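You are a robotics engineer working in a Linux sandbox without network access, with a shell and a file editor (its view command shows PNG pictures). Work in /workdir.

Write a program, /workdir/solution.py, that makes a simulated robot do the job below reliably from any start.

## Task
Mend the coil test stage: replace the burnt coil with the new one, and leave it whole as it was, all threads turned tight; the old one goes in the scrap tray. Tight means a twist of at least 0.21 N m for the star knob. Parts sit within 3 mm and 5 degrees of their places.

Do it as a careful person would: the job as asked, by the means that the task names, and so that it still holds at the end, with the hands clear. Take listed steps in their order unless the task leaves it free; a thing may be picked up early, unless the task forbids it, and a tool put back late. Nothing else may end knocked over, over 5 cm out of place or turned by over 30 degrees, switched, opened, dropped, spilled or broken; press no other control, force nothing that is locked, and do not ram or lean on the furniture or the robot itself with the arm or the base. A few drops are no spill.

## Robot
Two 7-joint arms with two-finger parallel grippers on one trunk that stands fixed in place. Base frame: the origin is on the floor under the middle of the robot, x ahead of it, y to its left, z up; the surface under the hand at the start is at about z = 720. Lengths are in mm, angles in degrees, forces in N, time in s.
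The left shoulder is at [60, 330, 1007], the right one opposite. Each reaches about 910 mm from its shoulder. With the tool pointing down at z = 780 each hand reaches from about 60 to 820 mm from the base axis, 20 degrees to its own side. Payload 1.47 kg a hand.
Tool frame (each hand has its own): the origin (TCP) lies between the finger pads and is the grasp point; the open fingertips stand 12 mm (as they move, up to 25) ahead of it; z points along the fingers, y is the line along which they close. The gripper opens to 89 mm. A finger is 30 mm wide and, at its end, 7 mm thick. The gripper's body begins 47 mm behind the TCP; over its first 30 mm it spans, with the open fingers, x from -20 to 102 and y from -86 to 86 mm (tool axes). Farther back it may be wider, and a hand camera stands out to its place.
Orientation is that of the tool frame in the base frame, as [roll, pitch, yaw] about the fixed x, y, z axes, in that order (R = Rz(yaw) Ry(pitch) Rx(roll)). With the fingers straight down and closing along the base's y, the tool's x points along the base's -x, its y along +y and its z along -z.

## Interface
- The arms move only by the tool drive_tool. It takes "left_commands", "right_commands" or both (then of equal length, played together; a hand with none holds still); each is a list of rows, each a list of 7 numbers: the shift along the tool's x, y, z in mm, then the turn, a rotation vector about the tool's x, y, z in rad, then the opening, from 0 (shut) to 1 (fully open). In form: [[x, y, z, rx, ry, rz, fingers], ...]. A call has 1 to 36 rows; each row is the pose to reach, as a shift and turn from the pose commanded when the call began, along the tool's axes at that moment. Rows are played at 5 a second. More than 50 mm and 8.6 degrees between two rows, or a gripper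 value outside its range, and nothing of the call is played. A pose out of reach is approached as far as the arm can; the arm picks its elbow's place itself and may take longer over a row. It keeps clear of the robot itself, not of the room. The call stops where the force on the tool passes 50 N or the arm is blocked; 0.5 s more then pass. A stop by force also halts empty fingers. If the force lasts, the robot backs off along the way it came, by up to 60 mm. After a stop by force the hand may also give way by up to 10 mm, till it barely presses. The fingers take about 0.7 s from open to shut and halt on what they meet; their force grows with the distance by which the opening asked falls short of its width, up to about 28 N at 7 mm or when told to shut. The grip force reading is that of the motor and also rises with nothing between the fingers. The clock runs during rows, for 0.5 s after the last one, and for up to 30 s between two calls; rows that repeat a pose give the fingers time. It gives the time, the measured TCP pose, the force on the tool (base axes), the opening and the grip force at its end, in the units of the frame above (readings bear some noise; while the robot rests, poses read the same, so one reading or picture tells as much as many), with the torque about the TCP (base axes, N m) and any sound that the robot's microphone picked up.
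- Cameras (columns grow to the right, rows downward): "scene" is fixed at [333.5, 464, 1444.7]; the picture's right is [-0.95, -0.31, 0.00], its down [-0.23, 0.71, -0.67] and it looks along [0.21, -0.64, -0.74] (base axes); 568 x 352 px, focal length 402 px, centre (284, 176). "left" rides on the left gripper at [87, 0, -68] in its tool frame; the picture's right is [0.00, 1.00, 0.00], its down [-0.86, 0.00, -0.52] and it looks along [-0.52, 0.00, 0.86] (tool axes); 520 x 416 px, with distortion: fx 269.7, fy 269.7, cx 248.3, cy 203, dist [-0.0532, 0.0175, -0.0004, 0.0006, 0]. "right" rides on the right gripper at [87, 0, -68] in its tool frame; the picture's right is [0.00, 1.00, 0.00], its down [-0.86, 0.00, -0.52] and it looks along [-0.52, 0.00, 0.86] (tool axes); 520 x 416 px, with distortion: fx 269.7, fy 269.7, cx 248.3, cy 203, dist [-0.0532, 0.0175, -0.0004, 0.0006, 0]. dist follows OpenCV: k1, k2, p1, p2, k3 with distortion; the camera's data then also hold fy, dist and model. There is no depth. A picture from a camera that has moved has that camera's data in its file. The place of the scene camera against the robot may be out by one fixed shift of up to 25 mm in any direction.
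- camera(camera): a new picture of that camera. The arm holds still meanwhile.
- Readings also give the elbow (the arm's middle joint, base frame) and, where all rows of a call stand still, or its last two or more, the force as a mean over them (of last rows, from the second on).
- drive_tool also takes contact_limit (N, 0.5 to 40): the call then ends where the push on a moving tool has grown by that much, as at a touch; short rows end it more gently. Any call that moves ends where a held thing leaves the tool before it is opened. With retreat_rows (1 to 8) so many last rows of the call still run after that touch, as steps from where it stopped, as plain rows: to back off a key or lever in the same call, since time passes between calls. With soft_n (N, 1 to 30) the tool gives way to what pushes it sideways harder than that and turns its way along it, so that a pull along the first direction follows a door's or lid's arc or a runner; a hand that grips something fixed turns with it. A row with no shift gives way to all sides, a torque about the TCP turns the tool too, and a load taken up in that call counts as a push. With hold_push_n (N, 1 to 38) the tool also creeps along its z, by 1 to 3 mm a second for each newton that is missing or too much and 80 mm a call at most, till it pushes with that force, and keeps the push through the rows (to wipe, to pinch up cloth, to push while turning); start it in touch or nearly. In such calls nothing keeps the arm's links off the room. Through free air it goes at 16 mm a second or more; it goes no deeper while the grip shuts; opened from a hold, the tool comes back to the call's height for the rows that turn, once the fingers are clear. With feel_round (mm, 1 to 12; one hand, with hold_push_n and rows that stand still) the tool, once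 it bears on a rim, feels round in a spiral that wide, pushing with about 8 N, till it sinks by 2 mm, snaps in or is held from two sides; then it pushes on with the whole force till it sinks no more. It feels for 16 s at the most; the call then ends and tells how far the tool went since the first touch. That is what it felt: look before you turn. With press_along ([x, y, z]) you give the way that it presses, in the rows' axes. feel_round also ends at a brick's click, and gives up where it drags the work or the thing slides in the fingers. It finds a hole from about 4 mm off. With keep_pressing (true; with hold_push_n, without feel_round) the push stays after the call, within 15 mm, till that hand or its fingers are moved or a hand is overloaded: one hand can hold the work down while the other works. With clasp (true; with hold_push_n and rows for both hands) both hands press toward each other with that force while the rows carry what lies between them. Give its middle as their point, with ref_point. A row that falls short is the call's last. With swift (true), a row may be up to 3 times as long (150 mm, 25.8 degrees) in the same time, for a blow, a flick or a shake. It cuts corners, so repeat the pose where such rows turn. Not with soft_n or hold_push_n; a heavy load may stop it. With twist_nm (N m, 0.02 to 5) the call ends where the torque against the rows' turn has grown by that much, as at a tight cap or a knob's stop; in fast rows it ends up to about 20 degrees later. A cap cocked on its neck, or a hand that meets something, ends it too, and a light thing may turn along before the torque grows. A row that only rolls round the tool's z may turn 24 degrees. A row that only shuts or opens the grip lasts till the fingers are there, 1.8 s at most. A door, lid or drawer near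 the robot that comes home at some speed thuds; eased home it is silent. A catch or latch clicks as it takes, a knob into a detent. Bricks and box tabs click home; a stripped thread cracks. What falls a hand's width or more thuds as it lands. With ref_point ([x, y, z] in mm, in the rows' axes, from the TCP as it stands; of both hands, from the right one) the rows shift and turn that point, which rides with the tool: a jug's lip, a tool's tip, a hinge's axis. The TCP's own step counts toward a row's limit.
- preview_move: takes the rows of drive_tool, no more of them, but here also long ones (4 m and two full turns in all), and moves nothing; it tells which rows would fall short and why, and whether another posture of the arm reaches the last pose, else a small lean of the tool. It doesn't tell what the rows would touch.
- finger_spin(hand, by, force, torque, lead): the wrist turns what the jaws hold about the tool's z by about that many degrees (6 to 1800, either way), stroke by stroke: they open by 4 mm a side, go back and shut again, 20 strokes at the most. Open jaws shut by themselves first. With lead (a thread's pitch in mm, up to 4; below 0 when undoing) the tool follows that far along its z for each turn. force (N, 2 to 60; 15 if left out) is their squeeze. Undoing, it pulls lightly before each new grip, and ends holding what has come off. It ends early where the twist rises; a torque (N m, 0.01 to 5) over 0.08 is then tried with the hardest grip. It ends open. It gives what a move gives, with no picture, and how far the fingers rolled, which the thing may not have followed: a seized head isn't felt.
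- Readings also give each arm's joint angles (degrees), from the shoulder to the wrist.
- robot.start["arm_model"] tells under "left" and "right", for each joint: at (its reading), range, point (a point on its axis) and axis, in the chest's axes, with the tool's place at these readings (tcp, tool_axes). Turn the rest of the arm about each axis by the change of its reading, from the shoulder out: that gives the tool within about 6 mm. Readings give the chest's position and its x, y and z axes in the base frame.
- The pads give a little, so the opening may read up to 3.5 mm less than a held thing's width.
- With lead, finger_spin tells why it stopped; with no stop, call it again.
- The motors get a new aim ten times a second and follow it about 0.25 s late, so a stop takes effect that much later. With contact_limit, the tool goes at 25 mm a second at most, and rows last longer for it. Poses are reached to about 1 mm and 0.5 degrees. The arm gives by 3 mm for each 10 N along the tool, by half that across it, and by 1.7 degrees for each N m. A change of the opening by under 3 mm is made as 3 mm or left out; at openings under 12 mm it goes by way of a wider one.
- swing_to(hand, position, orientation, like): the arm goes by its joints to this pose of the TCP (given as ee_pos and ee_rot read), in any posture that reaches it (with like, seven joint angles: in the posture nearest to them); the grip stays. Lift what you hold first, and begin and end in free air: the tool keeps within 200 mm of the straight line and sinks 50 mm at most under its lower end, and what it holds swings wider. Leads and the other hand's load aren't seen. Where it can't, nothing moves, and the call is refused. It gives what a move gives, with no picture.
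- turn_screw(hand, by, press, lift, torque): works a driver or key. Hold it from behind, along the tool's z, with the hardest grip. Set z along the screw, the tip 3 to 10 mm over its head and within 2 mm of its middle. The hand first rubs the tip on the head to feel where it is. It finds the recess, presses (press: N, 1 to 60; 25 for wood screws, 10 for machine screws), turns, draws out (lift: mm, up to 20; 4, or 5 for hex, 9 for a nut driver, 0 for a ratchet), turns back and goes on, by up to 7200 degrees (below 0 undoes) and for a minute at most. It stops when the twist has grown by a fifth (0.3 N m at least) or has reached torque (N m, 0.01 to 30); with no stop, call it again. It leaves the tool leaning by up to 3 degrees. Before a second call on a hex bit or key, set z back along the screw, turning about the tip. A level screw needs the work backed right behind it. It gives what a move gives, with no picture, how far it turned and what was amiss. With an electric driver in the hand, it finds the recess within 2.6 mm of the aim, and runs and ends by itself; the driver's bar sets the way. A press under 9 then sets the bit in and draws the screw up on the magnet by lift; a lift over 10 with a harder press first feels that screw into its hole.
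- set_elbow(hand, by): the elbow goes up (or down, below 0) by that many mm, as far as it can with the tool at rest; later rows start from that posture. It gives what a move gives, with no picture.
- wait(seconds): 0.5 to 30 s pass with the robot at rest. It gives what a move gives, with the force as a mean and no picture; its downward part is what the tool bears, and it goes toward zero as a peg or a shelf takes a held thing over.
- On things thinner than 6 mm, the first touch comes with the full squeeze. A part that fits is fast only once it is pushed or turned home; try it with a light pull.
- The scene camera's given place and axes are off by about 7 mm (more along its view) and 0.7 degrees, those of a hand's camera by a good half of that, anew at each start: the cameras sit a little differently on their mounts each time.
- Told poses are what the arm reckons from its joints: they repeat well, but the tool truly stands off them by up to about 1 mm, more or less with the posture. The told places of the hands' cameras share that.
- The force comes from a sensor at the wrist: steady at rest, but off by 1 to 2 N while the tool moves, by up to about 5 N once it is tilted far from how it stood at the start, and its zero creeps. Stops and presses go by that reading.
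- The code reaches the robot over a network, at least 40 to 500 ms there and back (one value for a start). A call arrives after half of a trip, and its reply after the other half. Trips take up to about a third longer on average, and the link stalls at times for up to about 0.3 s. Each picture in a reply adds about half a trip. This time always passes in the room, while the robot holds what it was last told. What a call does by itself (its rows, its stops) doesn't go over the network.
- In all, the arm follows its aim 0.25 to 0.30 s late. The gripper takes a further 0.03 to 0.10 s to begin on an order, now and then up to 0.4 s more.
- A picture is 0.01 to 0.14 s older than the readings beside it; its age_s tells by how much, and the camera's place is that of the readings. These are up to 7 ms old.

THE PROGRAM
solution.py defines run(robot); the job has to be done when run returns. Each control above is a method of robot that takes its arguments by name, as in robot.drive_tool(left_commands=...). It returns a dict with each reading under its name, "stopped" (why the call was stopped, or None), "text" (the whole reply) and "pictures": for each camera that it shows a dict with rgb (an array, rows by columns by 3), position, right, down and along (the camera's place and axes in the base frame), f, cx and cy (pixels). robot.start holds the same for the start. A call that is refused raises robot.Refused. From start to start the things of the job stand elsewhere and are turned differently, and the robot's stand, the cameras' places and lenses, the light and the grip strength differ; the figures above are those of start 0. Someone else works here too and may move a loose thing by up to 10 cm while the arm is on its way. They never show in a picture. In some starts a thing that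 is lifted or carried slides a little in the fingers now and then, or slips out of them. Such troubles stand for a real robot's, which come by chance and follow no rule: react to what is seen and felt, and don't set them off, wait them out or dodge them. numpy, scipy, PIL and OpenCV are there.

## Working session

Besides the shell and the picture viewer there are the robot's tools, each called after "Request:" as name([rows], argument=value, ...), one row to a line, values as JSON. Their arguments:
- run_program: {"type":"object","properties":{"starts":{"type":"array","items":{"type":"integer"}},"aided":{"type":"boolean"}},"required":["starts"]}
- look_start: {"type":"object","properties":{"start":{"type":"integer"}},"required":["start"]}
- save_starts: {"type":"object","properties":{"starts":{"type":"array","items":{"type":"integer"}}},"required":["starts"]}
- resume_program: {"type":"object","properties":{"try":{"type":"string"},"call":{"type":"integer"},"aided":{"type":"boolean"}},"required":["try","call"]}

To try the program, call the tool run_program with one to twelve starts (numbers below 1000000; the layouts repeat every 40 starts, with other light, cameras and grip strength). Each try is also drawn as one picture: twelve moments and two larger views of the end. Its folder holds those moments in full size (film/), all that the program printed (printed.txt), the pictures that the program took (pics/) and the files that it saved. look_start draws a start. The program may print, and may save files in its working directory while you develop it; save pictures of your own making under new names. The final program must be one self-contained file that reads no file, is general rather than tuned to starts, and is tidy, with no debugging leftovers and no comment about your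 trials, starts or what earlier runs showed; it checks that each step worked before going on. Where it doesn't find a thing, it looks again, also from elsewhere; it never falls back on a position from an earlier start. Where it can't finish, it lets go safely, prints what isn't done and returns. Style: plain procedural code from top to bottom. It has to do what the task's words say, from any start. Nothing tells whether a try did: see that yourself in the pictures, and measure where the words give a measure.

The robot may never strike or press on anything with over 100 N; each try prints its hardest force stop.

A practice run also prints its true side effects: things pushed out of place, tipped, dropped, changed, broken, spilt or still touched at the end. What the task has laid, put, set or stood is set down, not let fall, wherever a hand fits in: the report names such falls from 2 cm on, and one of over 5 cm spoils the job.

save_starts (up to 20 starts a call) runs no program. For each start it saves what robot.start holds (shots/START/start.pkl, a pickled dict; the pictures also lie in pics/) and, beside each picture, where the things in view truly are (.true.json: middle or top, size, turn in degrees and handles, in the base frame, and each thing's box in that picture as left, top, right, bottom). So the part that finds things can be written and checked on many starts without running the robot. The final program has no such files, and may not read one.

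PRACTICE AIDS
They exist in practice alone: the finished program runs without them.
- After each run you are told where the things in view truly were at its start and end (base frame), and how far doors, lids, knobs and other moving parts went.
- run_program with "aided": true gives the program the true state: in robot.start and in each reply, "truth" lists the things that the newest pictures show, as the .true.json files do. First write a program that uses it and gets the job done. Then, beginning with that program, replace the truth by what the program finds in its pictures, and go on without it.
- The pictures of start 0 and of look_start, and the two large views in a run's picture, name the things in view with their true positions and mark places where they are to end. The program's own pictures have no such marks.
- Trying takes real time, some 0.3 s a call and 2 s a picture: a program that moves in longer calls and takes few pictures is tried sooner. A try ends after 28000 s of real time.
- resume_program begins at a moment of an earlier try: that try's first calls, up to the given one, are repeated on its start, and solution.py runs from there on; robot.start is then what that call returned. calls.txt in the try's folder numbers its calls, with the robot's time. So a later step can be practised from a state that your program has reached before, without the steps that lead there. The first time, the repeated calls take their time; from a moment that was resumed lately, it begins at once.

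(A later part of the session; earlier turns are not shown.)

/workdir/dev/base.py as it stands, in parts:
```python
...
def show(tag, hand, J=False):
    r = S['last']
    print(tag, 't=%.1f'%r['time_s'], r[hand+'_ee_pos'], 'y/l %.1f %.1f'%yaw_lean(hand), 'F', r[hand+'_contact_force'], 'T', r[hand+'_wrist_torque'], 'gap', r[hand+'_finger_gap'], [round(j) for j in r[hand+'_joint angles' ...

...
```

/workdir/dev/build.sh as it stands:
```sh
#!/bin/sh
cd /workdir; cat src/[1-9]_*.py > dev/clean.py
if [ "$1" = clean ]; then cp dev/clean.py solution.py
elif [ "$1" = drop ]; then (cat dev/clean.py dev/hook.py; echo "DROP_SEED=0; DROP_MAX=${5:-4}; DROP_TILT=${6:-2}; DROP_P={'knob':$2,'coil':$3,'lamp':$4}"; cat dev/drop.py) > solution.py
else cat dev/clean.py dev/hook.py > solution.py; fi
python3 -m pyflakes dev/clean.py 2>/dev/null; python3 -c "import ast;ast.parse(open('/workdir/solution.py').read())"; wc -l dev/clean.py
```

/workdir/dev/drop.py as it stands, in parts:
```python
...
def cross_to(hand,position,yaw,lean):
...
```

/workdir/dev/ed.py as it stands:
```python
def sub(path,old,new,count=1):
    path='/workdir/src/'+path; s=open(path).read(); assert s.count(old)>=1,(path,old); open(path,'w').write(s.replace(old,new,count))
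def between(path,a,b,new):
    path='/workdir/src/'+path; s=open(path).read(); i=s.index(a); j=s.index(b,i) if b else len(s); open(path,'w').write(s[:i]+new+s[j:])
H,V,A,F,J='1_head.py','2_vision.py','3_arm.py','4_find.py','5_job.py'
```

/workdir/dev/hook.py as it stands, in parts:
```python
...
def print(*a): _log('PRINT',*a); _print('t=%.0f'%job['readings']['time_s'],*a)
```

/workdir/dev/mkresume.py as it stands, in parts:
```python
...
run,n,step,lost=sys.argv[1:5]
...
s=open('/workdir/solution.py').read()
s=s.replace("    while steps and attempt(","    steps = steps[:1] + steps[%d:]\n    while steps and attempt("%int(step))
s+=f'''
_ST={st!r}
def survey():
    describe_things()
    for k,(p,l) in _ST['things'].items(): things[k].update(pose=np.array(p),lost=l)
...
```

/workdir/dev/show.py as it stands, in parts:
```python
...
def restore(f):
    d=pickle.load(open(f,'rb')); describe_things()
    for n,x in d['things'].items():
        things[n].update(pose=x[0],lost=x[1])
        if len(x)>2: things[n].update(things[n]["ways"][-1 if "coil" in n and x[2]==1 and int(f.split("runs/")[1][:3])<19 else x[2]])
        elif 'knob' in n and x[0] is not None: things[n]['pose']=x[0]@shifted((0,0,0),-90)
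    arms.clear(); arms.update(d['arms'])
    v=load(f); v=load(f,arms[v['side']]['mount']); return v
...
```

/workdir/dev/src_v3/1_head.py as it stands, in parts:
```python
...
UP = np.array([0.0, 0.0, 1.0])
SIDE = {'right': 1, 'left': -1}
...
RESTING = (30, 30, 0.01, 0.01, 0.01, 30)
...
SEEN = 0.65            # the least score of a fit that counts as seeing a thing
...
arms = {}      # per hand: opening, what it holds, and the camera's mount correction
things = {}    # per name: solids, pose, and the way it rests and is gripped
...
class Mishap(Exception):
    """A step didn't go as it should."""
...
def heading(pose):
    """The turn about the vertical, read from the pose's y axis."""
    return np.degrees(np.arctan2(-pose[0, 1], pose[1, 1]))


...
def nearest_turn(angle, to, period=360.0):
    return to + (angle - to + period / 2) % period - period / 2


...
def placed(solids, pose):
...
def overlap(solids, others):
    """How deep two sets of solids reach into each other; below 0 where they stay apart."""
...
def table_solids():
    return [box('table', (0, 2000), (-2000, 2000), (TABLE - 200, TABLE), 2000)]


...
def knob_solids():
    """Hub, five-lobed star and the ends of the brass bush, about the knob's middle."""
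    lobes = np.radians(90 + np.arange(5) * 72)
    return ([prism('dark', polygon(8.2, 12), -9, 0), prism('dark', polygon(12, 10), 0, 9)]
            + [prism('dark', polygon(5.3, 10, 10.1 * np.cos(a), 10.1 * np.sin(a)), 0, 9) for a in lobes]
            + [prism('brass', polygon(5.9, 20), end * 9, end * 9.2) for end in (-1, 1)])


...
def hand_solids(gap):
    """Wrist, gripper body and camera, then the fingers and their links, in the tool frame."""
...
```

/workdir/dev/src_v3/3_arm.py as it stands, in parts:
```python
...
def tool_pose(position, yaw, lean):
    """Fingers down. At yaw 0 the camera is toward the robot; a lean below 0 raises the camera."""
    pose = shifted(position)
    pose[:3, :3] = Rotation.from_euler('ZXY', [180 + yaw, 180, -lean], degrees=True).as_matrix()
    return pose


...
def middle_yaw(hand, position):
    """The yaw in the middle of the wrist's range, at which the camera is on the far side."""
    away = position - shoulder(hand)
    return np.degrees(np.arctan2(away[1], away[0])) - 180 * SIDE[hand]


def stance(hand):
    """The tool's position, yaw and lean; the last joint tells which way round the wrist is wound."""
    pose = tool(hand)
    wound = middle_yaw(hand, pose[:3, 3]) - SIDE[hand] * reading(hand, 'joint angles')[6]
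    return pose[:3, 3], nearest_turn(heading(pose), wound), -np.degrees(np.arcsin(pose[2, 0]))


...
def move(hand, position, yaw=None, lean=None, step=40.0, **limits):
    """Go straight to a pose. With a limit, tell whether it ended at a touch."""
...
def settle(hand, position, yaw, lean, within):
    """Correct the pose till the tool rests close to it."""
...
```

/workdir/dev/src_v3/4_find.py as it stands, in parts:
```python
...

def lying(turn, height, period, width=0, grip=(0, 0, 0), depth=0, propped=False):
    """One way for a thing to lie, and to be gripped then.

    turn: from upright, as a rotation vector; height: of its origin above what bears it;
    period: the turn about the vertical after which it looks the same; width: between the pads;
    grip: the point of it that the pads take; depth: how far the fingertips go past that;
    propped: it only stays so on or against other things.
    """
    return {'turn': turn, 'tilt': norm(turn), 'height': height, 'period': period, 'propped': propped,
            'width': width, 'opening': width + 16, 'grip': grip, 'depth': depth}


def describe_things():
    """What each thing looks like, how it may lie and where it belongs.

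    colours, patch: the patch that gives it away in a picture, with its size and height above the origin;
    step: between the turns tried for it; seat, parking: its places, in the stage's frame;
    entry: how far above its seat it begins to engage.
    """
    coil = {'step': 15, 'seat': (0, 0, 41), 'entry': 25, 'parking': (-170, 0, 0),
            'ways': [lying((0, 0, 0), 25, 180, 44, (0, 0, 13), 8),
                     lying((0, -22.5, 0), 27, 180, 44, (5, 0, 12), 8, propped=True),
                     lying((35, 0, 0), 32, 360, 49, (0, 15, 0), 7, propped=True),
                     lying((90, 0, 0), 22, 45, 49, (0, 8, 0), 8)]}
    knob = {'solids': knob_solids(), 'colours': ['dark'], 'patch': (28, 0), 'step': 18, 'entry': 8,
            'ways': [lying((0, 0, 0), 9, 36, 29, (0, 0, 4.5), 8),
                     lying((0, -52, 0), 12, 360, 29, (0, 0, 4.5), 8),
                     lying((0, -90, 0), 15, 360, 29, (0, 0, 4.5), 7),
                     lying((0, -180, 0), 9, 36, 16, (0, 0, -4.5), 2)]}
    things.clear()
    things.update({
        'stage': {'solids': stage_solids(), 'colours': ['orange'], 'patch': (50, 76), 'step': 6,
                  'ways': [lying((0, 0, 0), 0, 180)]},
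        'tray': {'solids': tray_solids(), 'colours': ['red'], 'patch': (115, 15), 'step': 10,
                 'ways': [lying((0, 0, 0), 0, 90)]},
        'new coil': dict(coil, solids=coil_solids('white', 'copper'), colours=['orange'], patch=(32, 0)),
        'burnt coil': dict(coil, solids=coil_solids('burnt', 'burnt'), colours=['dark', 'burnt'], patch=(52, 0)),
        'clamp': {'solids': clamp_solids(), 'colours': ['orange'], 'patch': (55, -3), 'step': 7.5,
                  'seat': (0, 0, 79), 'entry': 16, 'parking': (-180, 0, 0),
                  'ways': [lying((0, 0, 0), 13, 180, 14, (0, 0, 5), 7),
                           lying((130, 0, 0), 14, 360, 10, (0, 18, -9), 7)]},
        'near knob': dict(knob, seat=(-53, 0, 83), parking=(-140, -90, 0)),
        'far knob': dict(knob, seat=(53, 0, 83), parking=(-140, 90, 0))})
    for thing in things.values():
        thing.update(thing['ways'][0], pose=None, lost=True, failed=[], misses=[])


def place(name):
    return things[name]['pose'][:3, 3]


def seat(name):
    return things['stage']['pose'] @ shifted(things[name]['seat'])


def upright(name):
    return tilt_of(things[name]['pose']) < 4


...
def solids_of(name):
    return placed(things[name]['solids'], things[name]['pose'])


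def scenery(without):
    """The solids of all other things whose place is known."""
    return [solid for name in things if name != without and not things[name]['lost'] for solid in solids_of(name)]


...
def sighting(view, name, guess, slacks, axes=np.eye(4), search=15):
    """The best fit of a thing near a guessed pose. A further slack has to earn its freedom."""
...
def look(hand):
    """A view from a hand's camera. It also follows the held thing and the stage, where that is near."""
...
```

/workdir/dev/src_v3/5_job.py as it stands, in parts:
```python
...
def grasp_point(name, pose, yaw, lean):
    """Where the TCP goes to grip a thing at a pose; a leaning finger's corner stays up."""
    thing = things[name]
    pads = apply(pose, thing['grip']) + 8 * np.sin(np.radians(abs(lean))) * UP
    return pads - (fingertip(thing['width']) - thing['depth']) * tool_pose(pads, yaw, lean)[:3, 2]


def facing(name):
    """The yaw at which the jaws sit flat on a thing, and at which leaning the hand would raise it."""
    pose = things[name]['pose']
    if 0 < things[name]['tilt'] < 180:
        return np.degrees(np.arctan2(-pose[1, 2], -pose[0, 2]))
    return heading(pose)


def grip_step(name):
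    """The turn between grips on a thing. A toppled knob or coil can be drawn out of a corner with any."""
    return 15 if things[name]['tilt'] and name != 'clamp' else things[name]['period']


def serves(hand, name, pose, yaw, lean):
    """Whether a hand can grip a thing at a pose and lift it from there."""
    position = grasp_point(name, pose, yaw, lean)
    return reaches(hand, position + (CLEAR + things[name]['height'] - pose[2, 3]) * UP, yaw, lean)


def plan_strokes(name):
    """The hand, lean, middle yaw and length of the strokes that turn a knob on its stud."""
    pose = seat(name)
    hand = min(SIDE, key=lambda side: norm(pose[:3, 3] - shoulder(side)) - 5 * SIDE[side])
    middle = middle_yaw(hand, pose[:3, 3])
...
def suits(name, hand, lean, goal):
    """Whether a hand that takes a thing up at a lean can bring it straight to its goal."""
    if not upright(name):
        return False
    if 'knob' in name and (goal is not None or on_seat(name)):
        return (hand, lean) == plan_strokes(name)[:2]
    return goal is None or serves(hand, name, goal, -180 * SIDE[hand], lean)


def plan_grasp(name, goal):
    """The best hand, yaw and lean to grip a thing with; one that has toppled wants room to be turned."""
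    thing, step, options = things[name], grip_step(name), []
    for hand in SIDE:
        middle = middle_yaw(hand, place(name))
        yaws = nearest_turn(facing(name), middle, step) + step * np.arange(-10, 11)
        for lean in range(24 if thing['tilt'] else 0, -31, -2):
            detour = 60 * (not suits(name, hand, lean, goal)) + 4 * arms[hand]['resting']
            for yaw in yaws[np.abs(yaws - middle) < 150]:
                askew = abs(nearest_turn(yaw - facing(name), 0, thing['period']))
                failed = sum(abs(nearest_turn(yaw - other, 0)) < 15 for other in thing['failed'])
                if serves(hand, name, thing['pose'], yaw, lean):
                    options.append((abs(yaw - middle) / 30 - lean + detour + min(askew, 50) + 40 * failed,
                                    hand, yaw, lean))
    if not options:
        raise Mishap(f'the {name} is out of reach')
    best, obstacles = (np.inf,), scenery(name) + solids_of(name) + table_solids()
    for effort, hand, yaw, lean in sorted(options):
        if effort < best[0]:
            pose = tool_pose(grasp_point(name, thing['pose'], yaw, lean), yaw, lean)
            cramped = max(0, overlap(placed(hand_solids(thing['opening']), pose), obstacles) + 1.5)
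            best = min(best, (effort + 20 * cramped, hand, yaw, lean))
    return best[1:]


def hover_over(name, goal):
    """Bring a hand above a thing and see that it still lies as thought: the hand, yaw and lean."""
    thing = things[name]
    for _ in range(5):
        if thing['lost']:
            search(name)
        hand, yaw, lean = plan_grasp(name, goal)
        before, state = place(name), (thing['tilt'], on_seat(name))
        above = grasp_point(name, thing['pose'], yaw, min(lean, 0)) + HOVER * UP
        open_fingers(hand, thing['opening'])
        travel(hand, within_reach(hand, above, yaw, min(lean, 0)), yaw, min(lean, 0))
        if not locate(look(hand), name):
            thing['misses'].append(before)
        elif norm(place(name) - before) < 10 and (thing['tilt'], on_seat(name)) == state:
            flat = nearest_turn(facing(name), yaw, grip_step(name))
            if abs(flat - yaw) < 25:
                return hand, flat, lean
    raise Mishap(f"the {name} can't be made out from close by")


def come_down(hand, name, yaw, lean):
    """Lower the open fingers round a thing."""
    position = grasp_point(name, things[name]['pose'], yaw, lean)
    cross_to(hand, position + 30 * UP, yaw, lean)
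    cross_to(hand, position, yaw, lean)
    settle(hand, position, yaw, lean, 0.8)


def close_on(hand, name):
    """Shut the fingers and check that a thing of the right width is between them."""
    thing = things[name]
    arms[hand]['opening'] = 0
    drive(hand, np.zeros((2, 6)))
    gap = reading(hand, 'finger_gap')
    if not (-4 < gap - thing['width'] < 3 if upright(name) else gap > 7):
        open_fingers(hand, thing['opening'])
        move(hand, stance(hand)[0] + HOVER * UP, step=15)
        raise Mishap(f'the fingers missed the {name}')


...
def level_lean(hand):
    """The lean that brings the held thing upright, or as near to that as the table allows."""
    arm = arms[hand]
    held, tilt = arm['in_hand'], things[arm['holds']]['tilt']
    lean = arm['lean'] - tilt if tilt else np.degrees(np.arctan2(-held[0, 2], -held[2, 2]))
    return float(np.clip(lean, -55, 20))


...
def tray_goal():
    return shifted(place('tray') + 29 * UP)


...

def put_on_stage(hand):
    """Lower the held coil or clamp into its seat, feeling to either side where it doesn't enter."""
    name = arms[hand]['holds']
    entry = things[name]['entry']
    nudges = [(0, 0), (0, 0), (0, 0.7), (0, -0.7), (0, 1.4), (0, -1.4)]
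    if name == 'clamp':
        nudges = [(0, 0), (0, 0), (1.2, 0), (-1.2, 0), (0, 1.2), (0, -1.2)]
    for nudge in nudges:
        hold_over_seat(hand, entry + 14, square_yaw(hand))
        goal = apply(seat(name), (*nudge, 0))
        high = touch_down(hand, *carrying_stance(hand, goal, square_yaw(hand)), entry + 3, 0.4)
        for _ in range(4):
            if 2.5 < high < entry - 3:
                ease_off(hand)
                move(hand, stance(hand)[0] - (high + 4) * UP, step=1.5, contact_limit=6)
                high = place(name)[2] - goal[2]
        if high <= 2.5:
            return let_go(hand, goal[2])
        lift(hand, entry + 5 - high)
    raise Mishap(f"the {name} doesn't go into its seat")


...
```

View /workdir/dev/o.png

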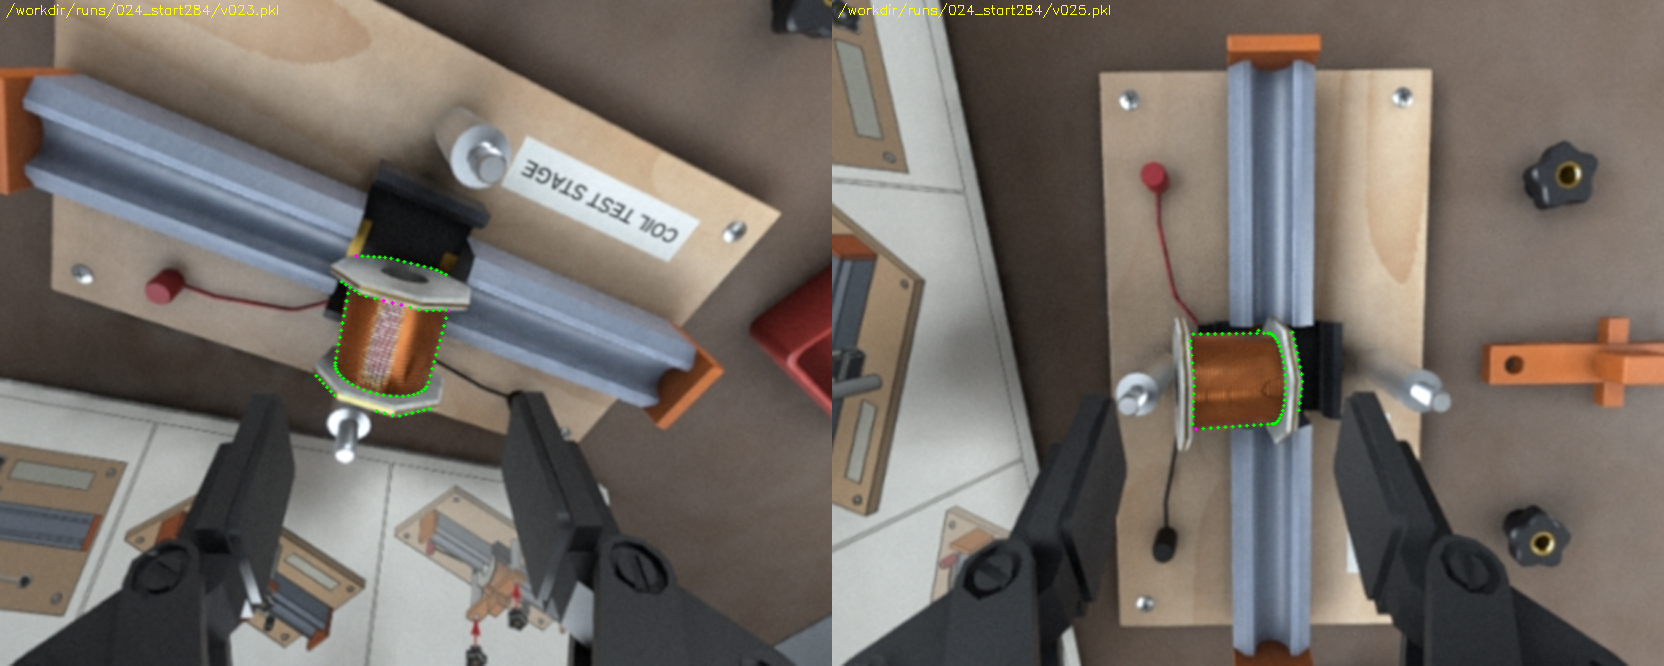

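```bash
cd /workdir; export OMP_NUM_THREADS=1 OPENBLAS_NUM_THREADS=1; cat > /tmp/e.py <<'EOF'
exec(open('/workdir/dev/ed.py').read())
between(F,"def lying(","def describe_things",'''def grip(width, point, depth, swivel=0):
    """One way to grip a thing.

    width: between the pads; point: the point of it that they take; depth: how far the fingertips
    go past that; swivel: the jaws' turn away from the way that the thing faces.
    """
    return {'width': width, 'opening': width + 16, 'point': point, 'depth': depth, 'swivel': swivel}


def lying(turn, height, period, *grips, propped=False):
    """One way for a thing to lie, with the grips that it then offers.

    turn: from upright, as a rotation vector; height: of its origin above what bears it; period: the turn
    about the vertical after which it looks the same; propped: it only stays so on or against other things.
    """
    return {'turn': turn, 'tilt': norm(turn), 'height': height, 'period': period, 'grips': grips,
            'propped': propped}


''')
between(F,"    coil = {'step'","    things.clear()","""    across = grip(49, (0, 0, 0), 8, swivel=90)
    coil = {'step': 15, 'seat': (0, 0, 41), 'entry': 25, 'parking': (-170, 0, 0),
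            'ways': [lying((0, 0, 0), 25, 180, grip(44, (0, 0, 13), 8), across),
                     lying((0, -22.5, 0), 27, 180, grip(44, (5, 0, 12), 8), across, propped=True),
                     lying((35, 0, 0), 32, 360, grip(49, (0, 15, 0), 7), propped=True),
                     lying((90, 0, 0), 22, 45, grip(49, (0, 8, 0), 8))]}
    knob = {'solids': knob_solids(), 'colours': ['dark'], 'patch': (28, 0), 'step': 18, 'entry': 8,
            'ways': [lying((0, 0, 0), 9, 36, grip(29, (0, 0, 4.5), 8)),
                     lying((0, -52, 0), 12, 360, grip(29, (0, 0, 4.5), 8)),
                     lying((0, -90, 0), 15, 360, grip(29, (0, 0, 4.5), 7)),
                     lying((0, -180, 0), 9, 36, grip(16, (0, 0, -4.5), 2))]}
""")
sub(F,"""[lying((0, 0, 0), 13, 180, 14, (0, 0, 5), 7),
                           lying((130, 0, 0), 14, 360, 10, (0, 18, -9), 7)]}""","""[lying((0, 0, 0), 13, 180, grip(14, (0, 0, 5), 7)),
                           lying((130, 0, 0), 14, 360, grip(10, (0, 18, -9), 7))]}""")
sub(J,"thing['grip'])","thing['point'])")
between(J,"def facing(","def serves(",'''def facing(name):
    """The yaw at which the jaws sit flat on a thing; leaning the hand then raises one that has toppled."""
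    pose = things[name]['pose']
    if 30 < things[name]['tilt'] < 180:
        return np.degrees(np.arctan2(-pose[1, 2], -pose[0, 2]))
    return heading(pose) + things[name]['swivel']


def grip_step(name):
    """The turn between grips on a thing. A toppled knob or coil can be drawn out of a corner with any."""
    return 15 if things[name]['tilt'] > 30 and name != 'clamp' else things[name]['period']


def plain_grip(name):
    return upright(name) and not things[name]['swivel']


def righting(name):
    """How far the hand has to lean to set a thing upright."""
    return 0 if things[name]['swivel'] else things[name]['tilt']


''')
sub(J,"""    if not upright(name):
        return False
    if 'knob' in name and (goal""","""    if not plain_grip(name):
        return False
    if 'knob' in name and (goal""")
between(J,"def plan_grasp(","def hover_over(",'''def approaches(name, goal):
    """The hands, yaws and leans that reach a thing, each with its effort; righting it wants room to lean."""
    thing, step = things[name], grip_step(name)
    for hand in SIDE:
        middle = middle_yaw(hand, place(name))
        yaws = nearest_turn(facing(name), middle, step) + step * np.arange(-10, 11)
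        for lean in range(24 if righting(name) else 0, -31, -2):
            detour = 60 * (not suits(name, hand, lean, goal)) + 4 * arms[hand]['resting']
            for yaw in yaws[np.abs(yaws - middle) < 150]:
                askew = min(abs(nearest_turn(yaw - facing(name), 0, thing['period'])), 50)
                failed = sum(abs(nearest_turn(yaw - other, 0)) < 15 for other in thing['failed'])
                if serves(hand, name, thing['pose'], yaw, lean):
                    yield abs(yaw - middle) / 30 - lean + detour + askew + 40 * failed, hand, yaw, lean


def plan_grasp(name, goal):
    """Choose the grip on a thing that is easiest and least cramped, and tell its hand, yaw and lean."""
    thing, least, best = things[name], np.inf, None
    obstacles = scenery(name) + solids_of(name) + table_solids()
    for choice in thing['grips']:
        thing.update(choice)
        for effort, hand, yaw, lean in sorted(approaches(name, goal)):
            if effort < least:
                pose = tool_pose(grasp_point(name, thing['pose'], yaw, lean), yaw, lean)
                effort += 20 * max(0, overlap(placed(hand_solids(thing['opening']), pose), obstacles) + 1.5)
            if effort < least:
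                least, best = effort, (choice, hand, yaw, lean)
    if best is None:
        raise Mishap(f'the {name} is out of reach')
    thing.update(best[0])
    return best[1:]


''')
between(J,"def come_down(","def close_on(",'''def come_down(hand, name, yaw, lean):
    """Lower the open fingers round a thing; they may end a little early on what lies beside it."""
    position = grasp_point(name, things[name]['pose'], yaw, lean)
    cross_to(hand, position + 30 * UP, yaw, lean)
    cross_to(hand, position + 5 * UP, yaw, lean)
    if move(hand, position, yaw, lean, step=2, contact_limit=6):
        position[2] = stance(hand)[0][2] + 1.5
    settle(hand, position, yaw, lean, 0.8)


''')
sub(J,"< 3 if upright(name) else gap > 7","< 3 if plain_grip(name) else gap > 7")
sub(J,"held, tilt = arm['in_hand'], things[arm['holds']]['tilt']","held, tilt = arm['in_hand'], righting(arm['holds'])")
sub(J,'''def put_on_stage(hand):''','''def centre_in_cradle(hand):
    """A coil has play across the cradle. Its height is known once it bears, so a look shows how it lies."""
    name = arms[hand]['holds']
    found = sighting(look(hand), name, seat(name), [RESTING])
    aside = (inv(seat(name)) @ found['pose'])[0, 3]
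    if found['score'] > SEEN and 1 < abs(aside) < 5:
        move(hand, stance(hand)[0] + 0.5 * UP - aside * seat(name)[:3, 0], contact_limit=8)


def put_on_stage(hand):''')
sub(J,"""        if high <= 2.5:
            return let_go""","""        if high <= 2.5:
            if 'coil' in name:
                centre_in_cradle(hand)
            return let_go""")
EOF
python3 /tmp/e.py; sh dev/build.sh; cat dev/mkresume.py; cat dev/drop.py; cat > dev/plans.py <<'EOF'
exec(open('/workdir/dev/show.py').read().split("if __name__")[0])
import re
for r in sorted(sum([glob.glob(f'/workdir/runs/{p}*') for p in sys.argv[1:]],[])):
    L=open(r+'/log.txt').read()
    for m in re.finditer(r'PLAN (\w+ coil) (\w+) (\S+) (\S+) way (\S+).*?\n.*?LOOK v(\d+)',L,re.S):
        name=m.group(1); v=restore(r+'/v%s.pkl'%m.group(6)); t0=time.time()
        goal=seat(name) if name=='new coil' else tray_goal()
        print(r[-12:],m.group(6),name,m.groups()[1:5],'->',plan_grasp(name,goal),'swivel',things[name]['swivel'],'%.1f'%(time.time()-t0))
EOF
python3 dev/plans.py 024 | cut -c1-170
```

```text
1419 dev/clean.py
# mkresume.py run vNo firststep lostname : solution.py that resumes with the beliefs saved in a picture's pickle
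import sys,pickle,base64,subprocess
run,n,step,lost=sys.argv[1:5]
subprocess.run(['sh','/workdir/dev/build.sh'])
d=pickle.load(open(f'/workdir/runs/{run}/v{int(n):03d}.pkl','rb'))
st={'things':{k:(None if v[0] is None else v[0].tolist(),bool(v[1])) for k,v in d['things'].items()},'mount':{h:a['mount'].tolist() for h,a in d['arms'].items()}}
s=open('/workdir/solution.py').read()
s=s.replace("    while steps and attempt(","    steps = steps[:1] + steps[%d:]\n    while steps and attempt("%int(step))
s+=f'''
_ST={st!r}
def survey():
    describe_things()
    for k,(p,l) in _ST['things'].items(): things[k].update(pose=np.array(p),lost=l)
    for k in {lost.split(',')!r}:
        if k: things[k]['lost']=True
    for h in SIDE: arms[h].update(mount=np.array(_ST['mount'][h]),calibrated=True,opening=float(reading(h,'finger_gap')))
    hand=min(SIDE,key=lambda s:norm(tool(s)[:2,3]-place('stage')[:2]))
    travel(hand, apply(things['stage']['pose'], (-185, 0, 240)), -180 * SIDE[hand], 0)
    job['front'] = look(hand)
'''
open('/workdir/solution.py','w').write(s)

_cross=cross_to; _D={'n':0}
def cross_to(hand,position,yaw,lean):
    if 'rng' not in _D: _D['rng']=np.random.default_rng(int(abs(job['robot'].start['pictures']['scene']['position'][0])*1000)+DROP_SEED)
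    rng=_D['rng']; name=arms[hand]['holds']; here,y0,l0=stance(hand)
    if name and not things[name]['tilt'] and norm((position-here)[:2])>60 and _D.get(name,0)<2 and _D['n']<DROP_MAX and rng.random()<DROP_P[name[-4:]]:
        _D['n']+=1; _D[name]=_D.get(name,0)+1
        safe=travel_height(hand); f=rng.uniform(0.0,1.0); move(hand,np.array([*here[:2],safe]))
        p=here+(position-here)*f; p[2]=safe+rng.uniform(8,25); move(hand,p,y0+(yaw-y0)*f,l0)
        w=np.radians([rng.uniform(-5.9,5.9),rng.uniform(-5.9,5.9),0])*(3 if 'knob' in name else DROP_TILT); g=(things[name]['width']+5)/89; v=rng.uniform(-12,12,2)
        rows=[[*(v*k),0,*(w*min(k,3)/3),0 if k<4 else g] for k in range(1,7)]
        _log('PRINT FORCED DROP',name,_r(p))
        command('drive_tool',**{hand+'_commands':[[float(x) for x in r] for r in rows]})
        command('drive_tool',**{hand+'_commands':[[0,0,0,*map(float,-w*k/3),g] for k in (1,2,3)]})
        drive(hand,np.zeros((2,6)))
    return _cross(hand,position,yaw,lean)
024_start280 018 burnt coil ('right', '-179.9', '0', '0.0') -> ('right', np.float64(-179.87262034830755), 0) swivel 0 0.0
024_start280 021 new coil ('right', '-89.5', '0', '0.0') -> ('right', np.float64(-89.45596685054477), 0) swivel 0 0.0
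024_start281 018 burnt coil ('left', '179.9', '0', '0.0') -> ('left', np.float64(179.89419592793683), 0) swivel 0 0.0
024_start281 021 new coil ('left', '168.8', '0', '0.0') -> ('left', np.float64(168.76949974966783), 0) swivel 0 0.0
024_start282 018 burnt coil ('left', '180.1', '0', '0.0') -> ('left', np.float64(180.05143590931738), 0) swivel 0 0.0
024_start282 021 new coil ('left', '102.6', '0', '0.0') -> ('left', np.float64(102.56415676044821), 0) swivel 0 0.0
024_start283 018 burnt coil ('right', '-180.1', '-2', '0.0') -> ('right', np.float64(-180.0686863386979), -2) swivel 0 0.0
024_start283 021 new coil ('right', '-129.3', '0', '0.0') -> ('right', np.float64(-129.29582760251634), 0) swivel 0 0.0
024_start284 018 burnt coil ('left', '179.9', '0', '0.0') -> ('left', np.float64(179.87116816044272), 0) swivel 0 0.0
024_start284 021 new coil ('left', '127.3', '0', '0.0') -> ('left', np.float64(127.32918951365025), 0) swivel 0 0.0
024_start284 023 new coil ('left', '22.9', '24', '22.5') -> ('left', np.float64(190.08399282165146), 0) swivel 90 0.7
024_start284 025 new coil ('left', '89.7', '-26', '0.0') -> ('left', np.float64(179.74850497364707), 0) swivel 90 0.4
024_start284 026 new coil ('left', '268.5', '0', '0.0') -> ('left', np.float64(178.50956694214062), 0) swivel 90 0.4
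024_start284 027 new coil ('left', '88.4', '-26', '0.0') -> ('left', np.float64(178.43883514228384), 0) swivel 90 0.4
024_start284 028 new coil ('left', '267.3', '0', '0.0') -> ('left', np.float64(177.34840291503934), 0) swivel 90 0.4
024_start284 029 new coil ('left', '88.2', '-26', '0.0') -> ('left', np.float64(178.24047503807242), 0) swivel 90 0.4
024_start284 030 new coil ('left', '268.9', '0', '0.0') -> ('left', np.float64(178.88117042191527), 0) swivel 90 0.4
024_start285 018 burnt coil ('left', '180.1', '0', '0.0') -> ('left', np.float64(180.10132448344916), 0) swivel 0 0.0
024_start285 021 new coil ('left', '166.6', '0', '0.0') -> ('left', np.float64(166.55482859227345), 0) swivel 0 0.0
024_start286 018 burnt coil ('left', '179.8', '0', '0.0') -> ('left', np.float64(179.77083350090015), 0) swivel 0 0.0
024_start286 021 new coil ('left', '72.8', '0', '0.0') -> ('left', np.float64(72.76465793665687), 0) swivel 0 0.0
024_start286 022 new coil ('left', '73.9', '0', '0.0') -> ('left', np.float64(73.86406865758298), 0) swivel 0 0.0
024_start287 020 burnt coil ('left', '180.2', '-4', '0.0') -> ('left', np.float64(180.19839689665457), -4) swivel 0 0.0
024_start287 023 new coil ('right', '-159.1', '0', '0.0') -> ('right', np.float64(-159.11725780952162), 0) swivel 0 0.0
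024_start288 018 burnt coil ('right', '-180.1', '-4', '0.0') -> ('right', np.float64(-180.13726614382438), -4) swivel 0 0.0
024_start288 021 new coil ('right', '-87.2', '0', '0.0') -> ('right', np.float64(-87.24726293098772), 0) swivel 0 0.0
024_start289 018 burnt coil ('left', '180.0', '0', '0.0') -> ('left', np.float64(179.98582140746987), 0) swivel 0 0.0
024_start289 021 new coil ('left', '64.6', '0', '0.0') -> ('left', np.float64(64.6231069943824), 0) swivel 0 0.0
024_start290 018 burnt coil ('right', '-179.9', '-8', '0.0') -> ('right', np.float64(-179.89133018004537), -8) swivel 0 0.0
024_start290 021 new coil ('right', '-186.2', '0', '0.0') -> ('right', np.float64(-186.23815336640925), 0) swivel 0 0.0
024_start290 022 new coil ('right', '-185.4', '0', '0.0') -> ('right', np.float64(-185.41753912068305), 0) swivel 0 0.0
024_start290 026 new coil ('right', '-184.6', '24', '90.0') -> ('right', np.float64(-184.61802176362355), 24) swivel 0 0.1
024_start290 028 new coil ('right', '-179.2', '0', '0.0') -> ('right', np.float64(-179.17604972073502), 0) swivel 0 0.0
024_start291 018 burnt coil ('left', '179.8', '-4', '0.0') -> ('left', np.float64(179.77324022957066), -4) swivel 0 0.0
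024_start291 021 new coil ('left', '99.9', '-4', '0.0') -> ('left', np.float64(99.89254170290235), -4) swivel 0 0.0
```

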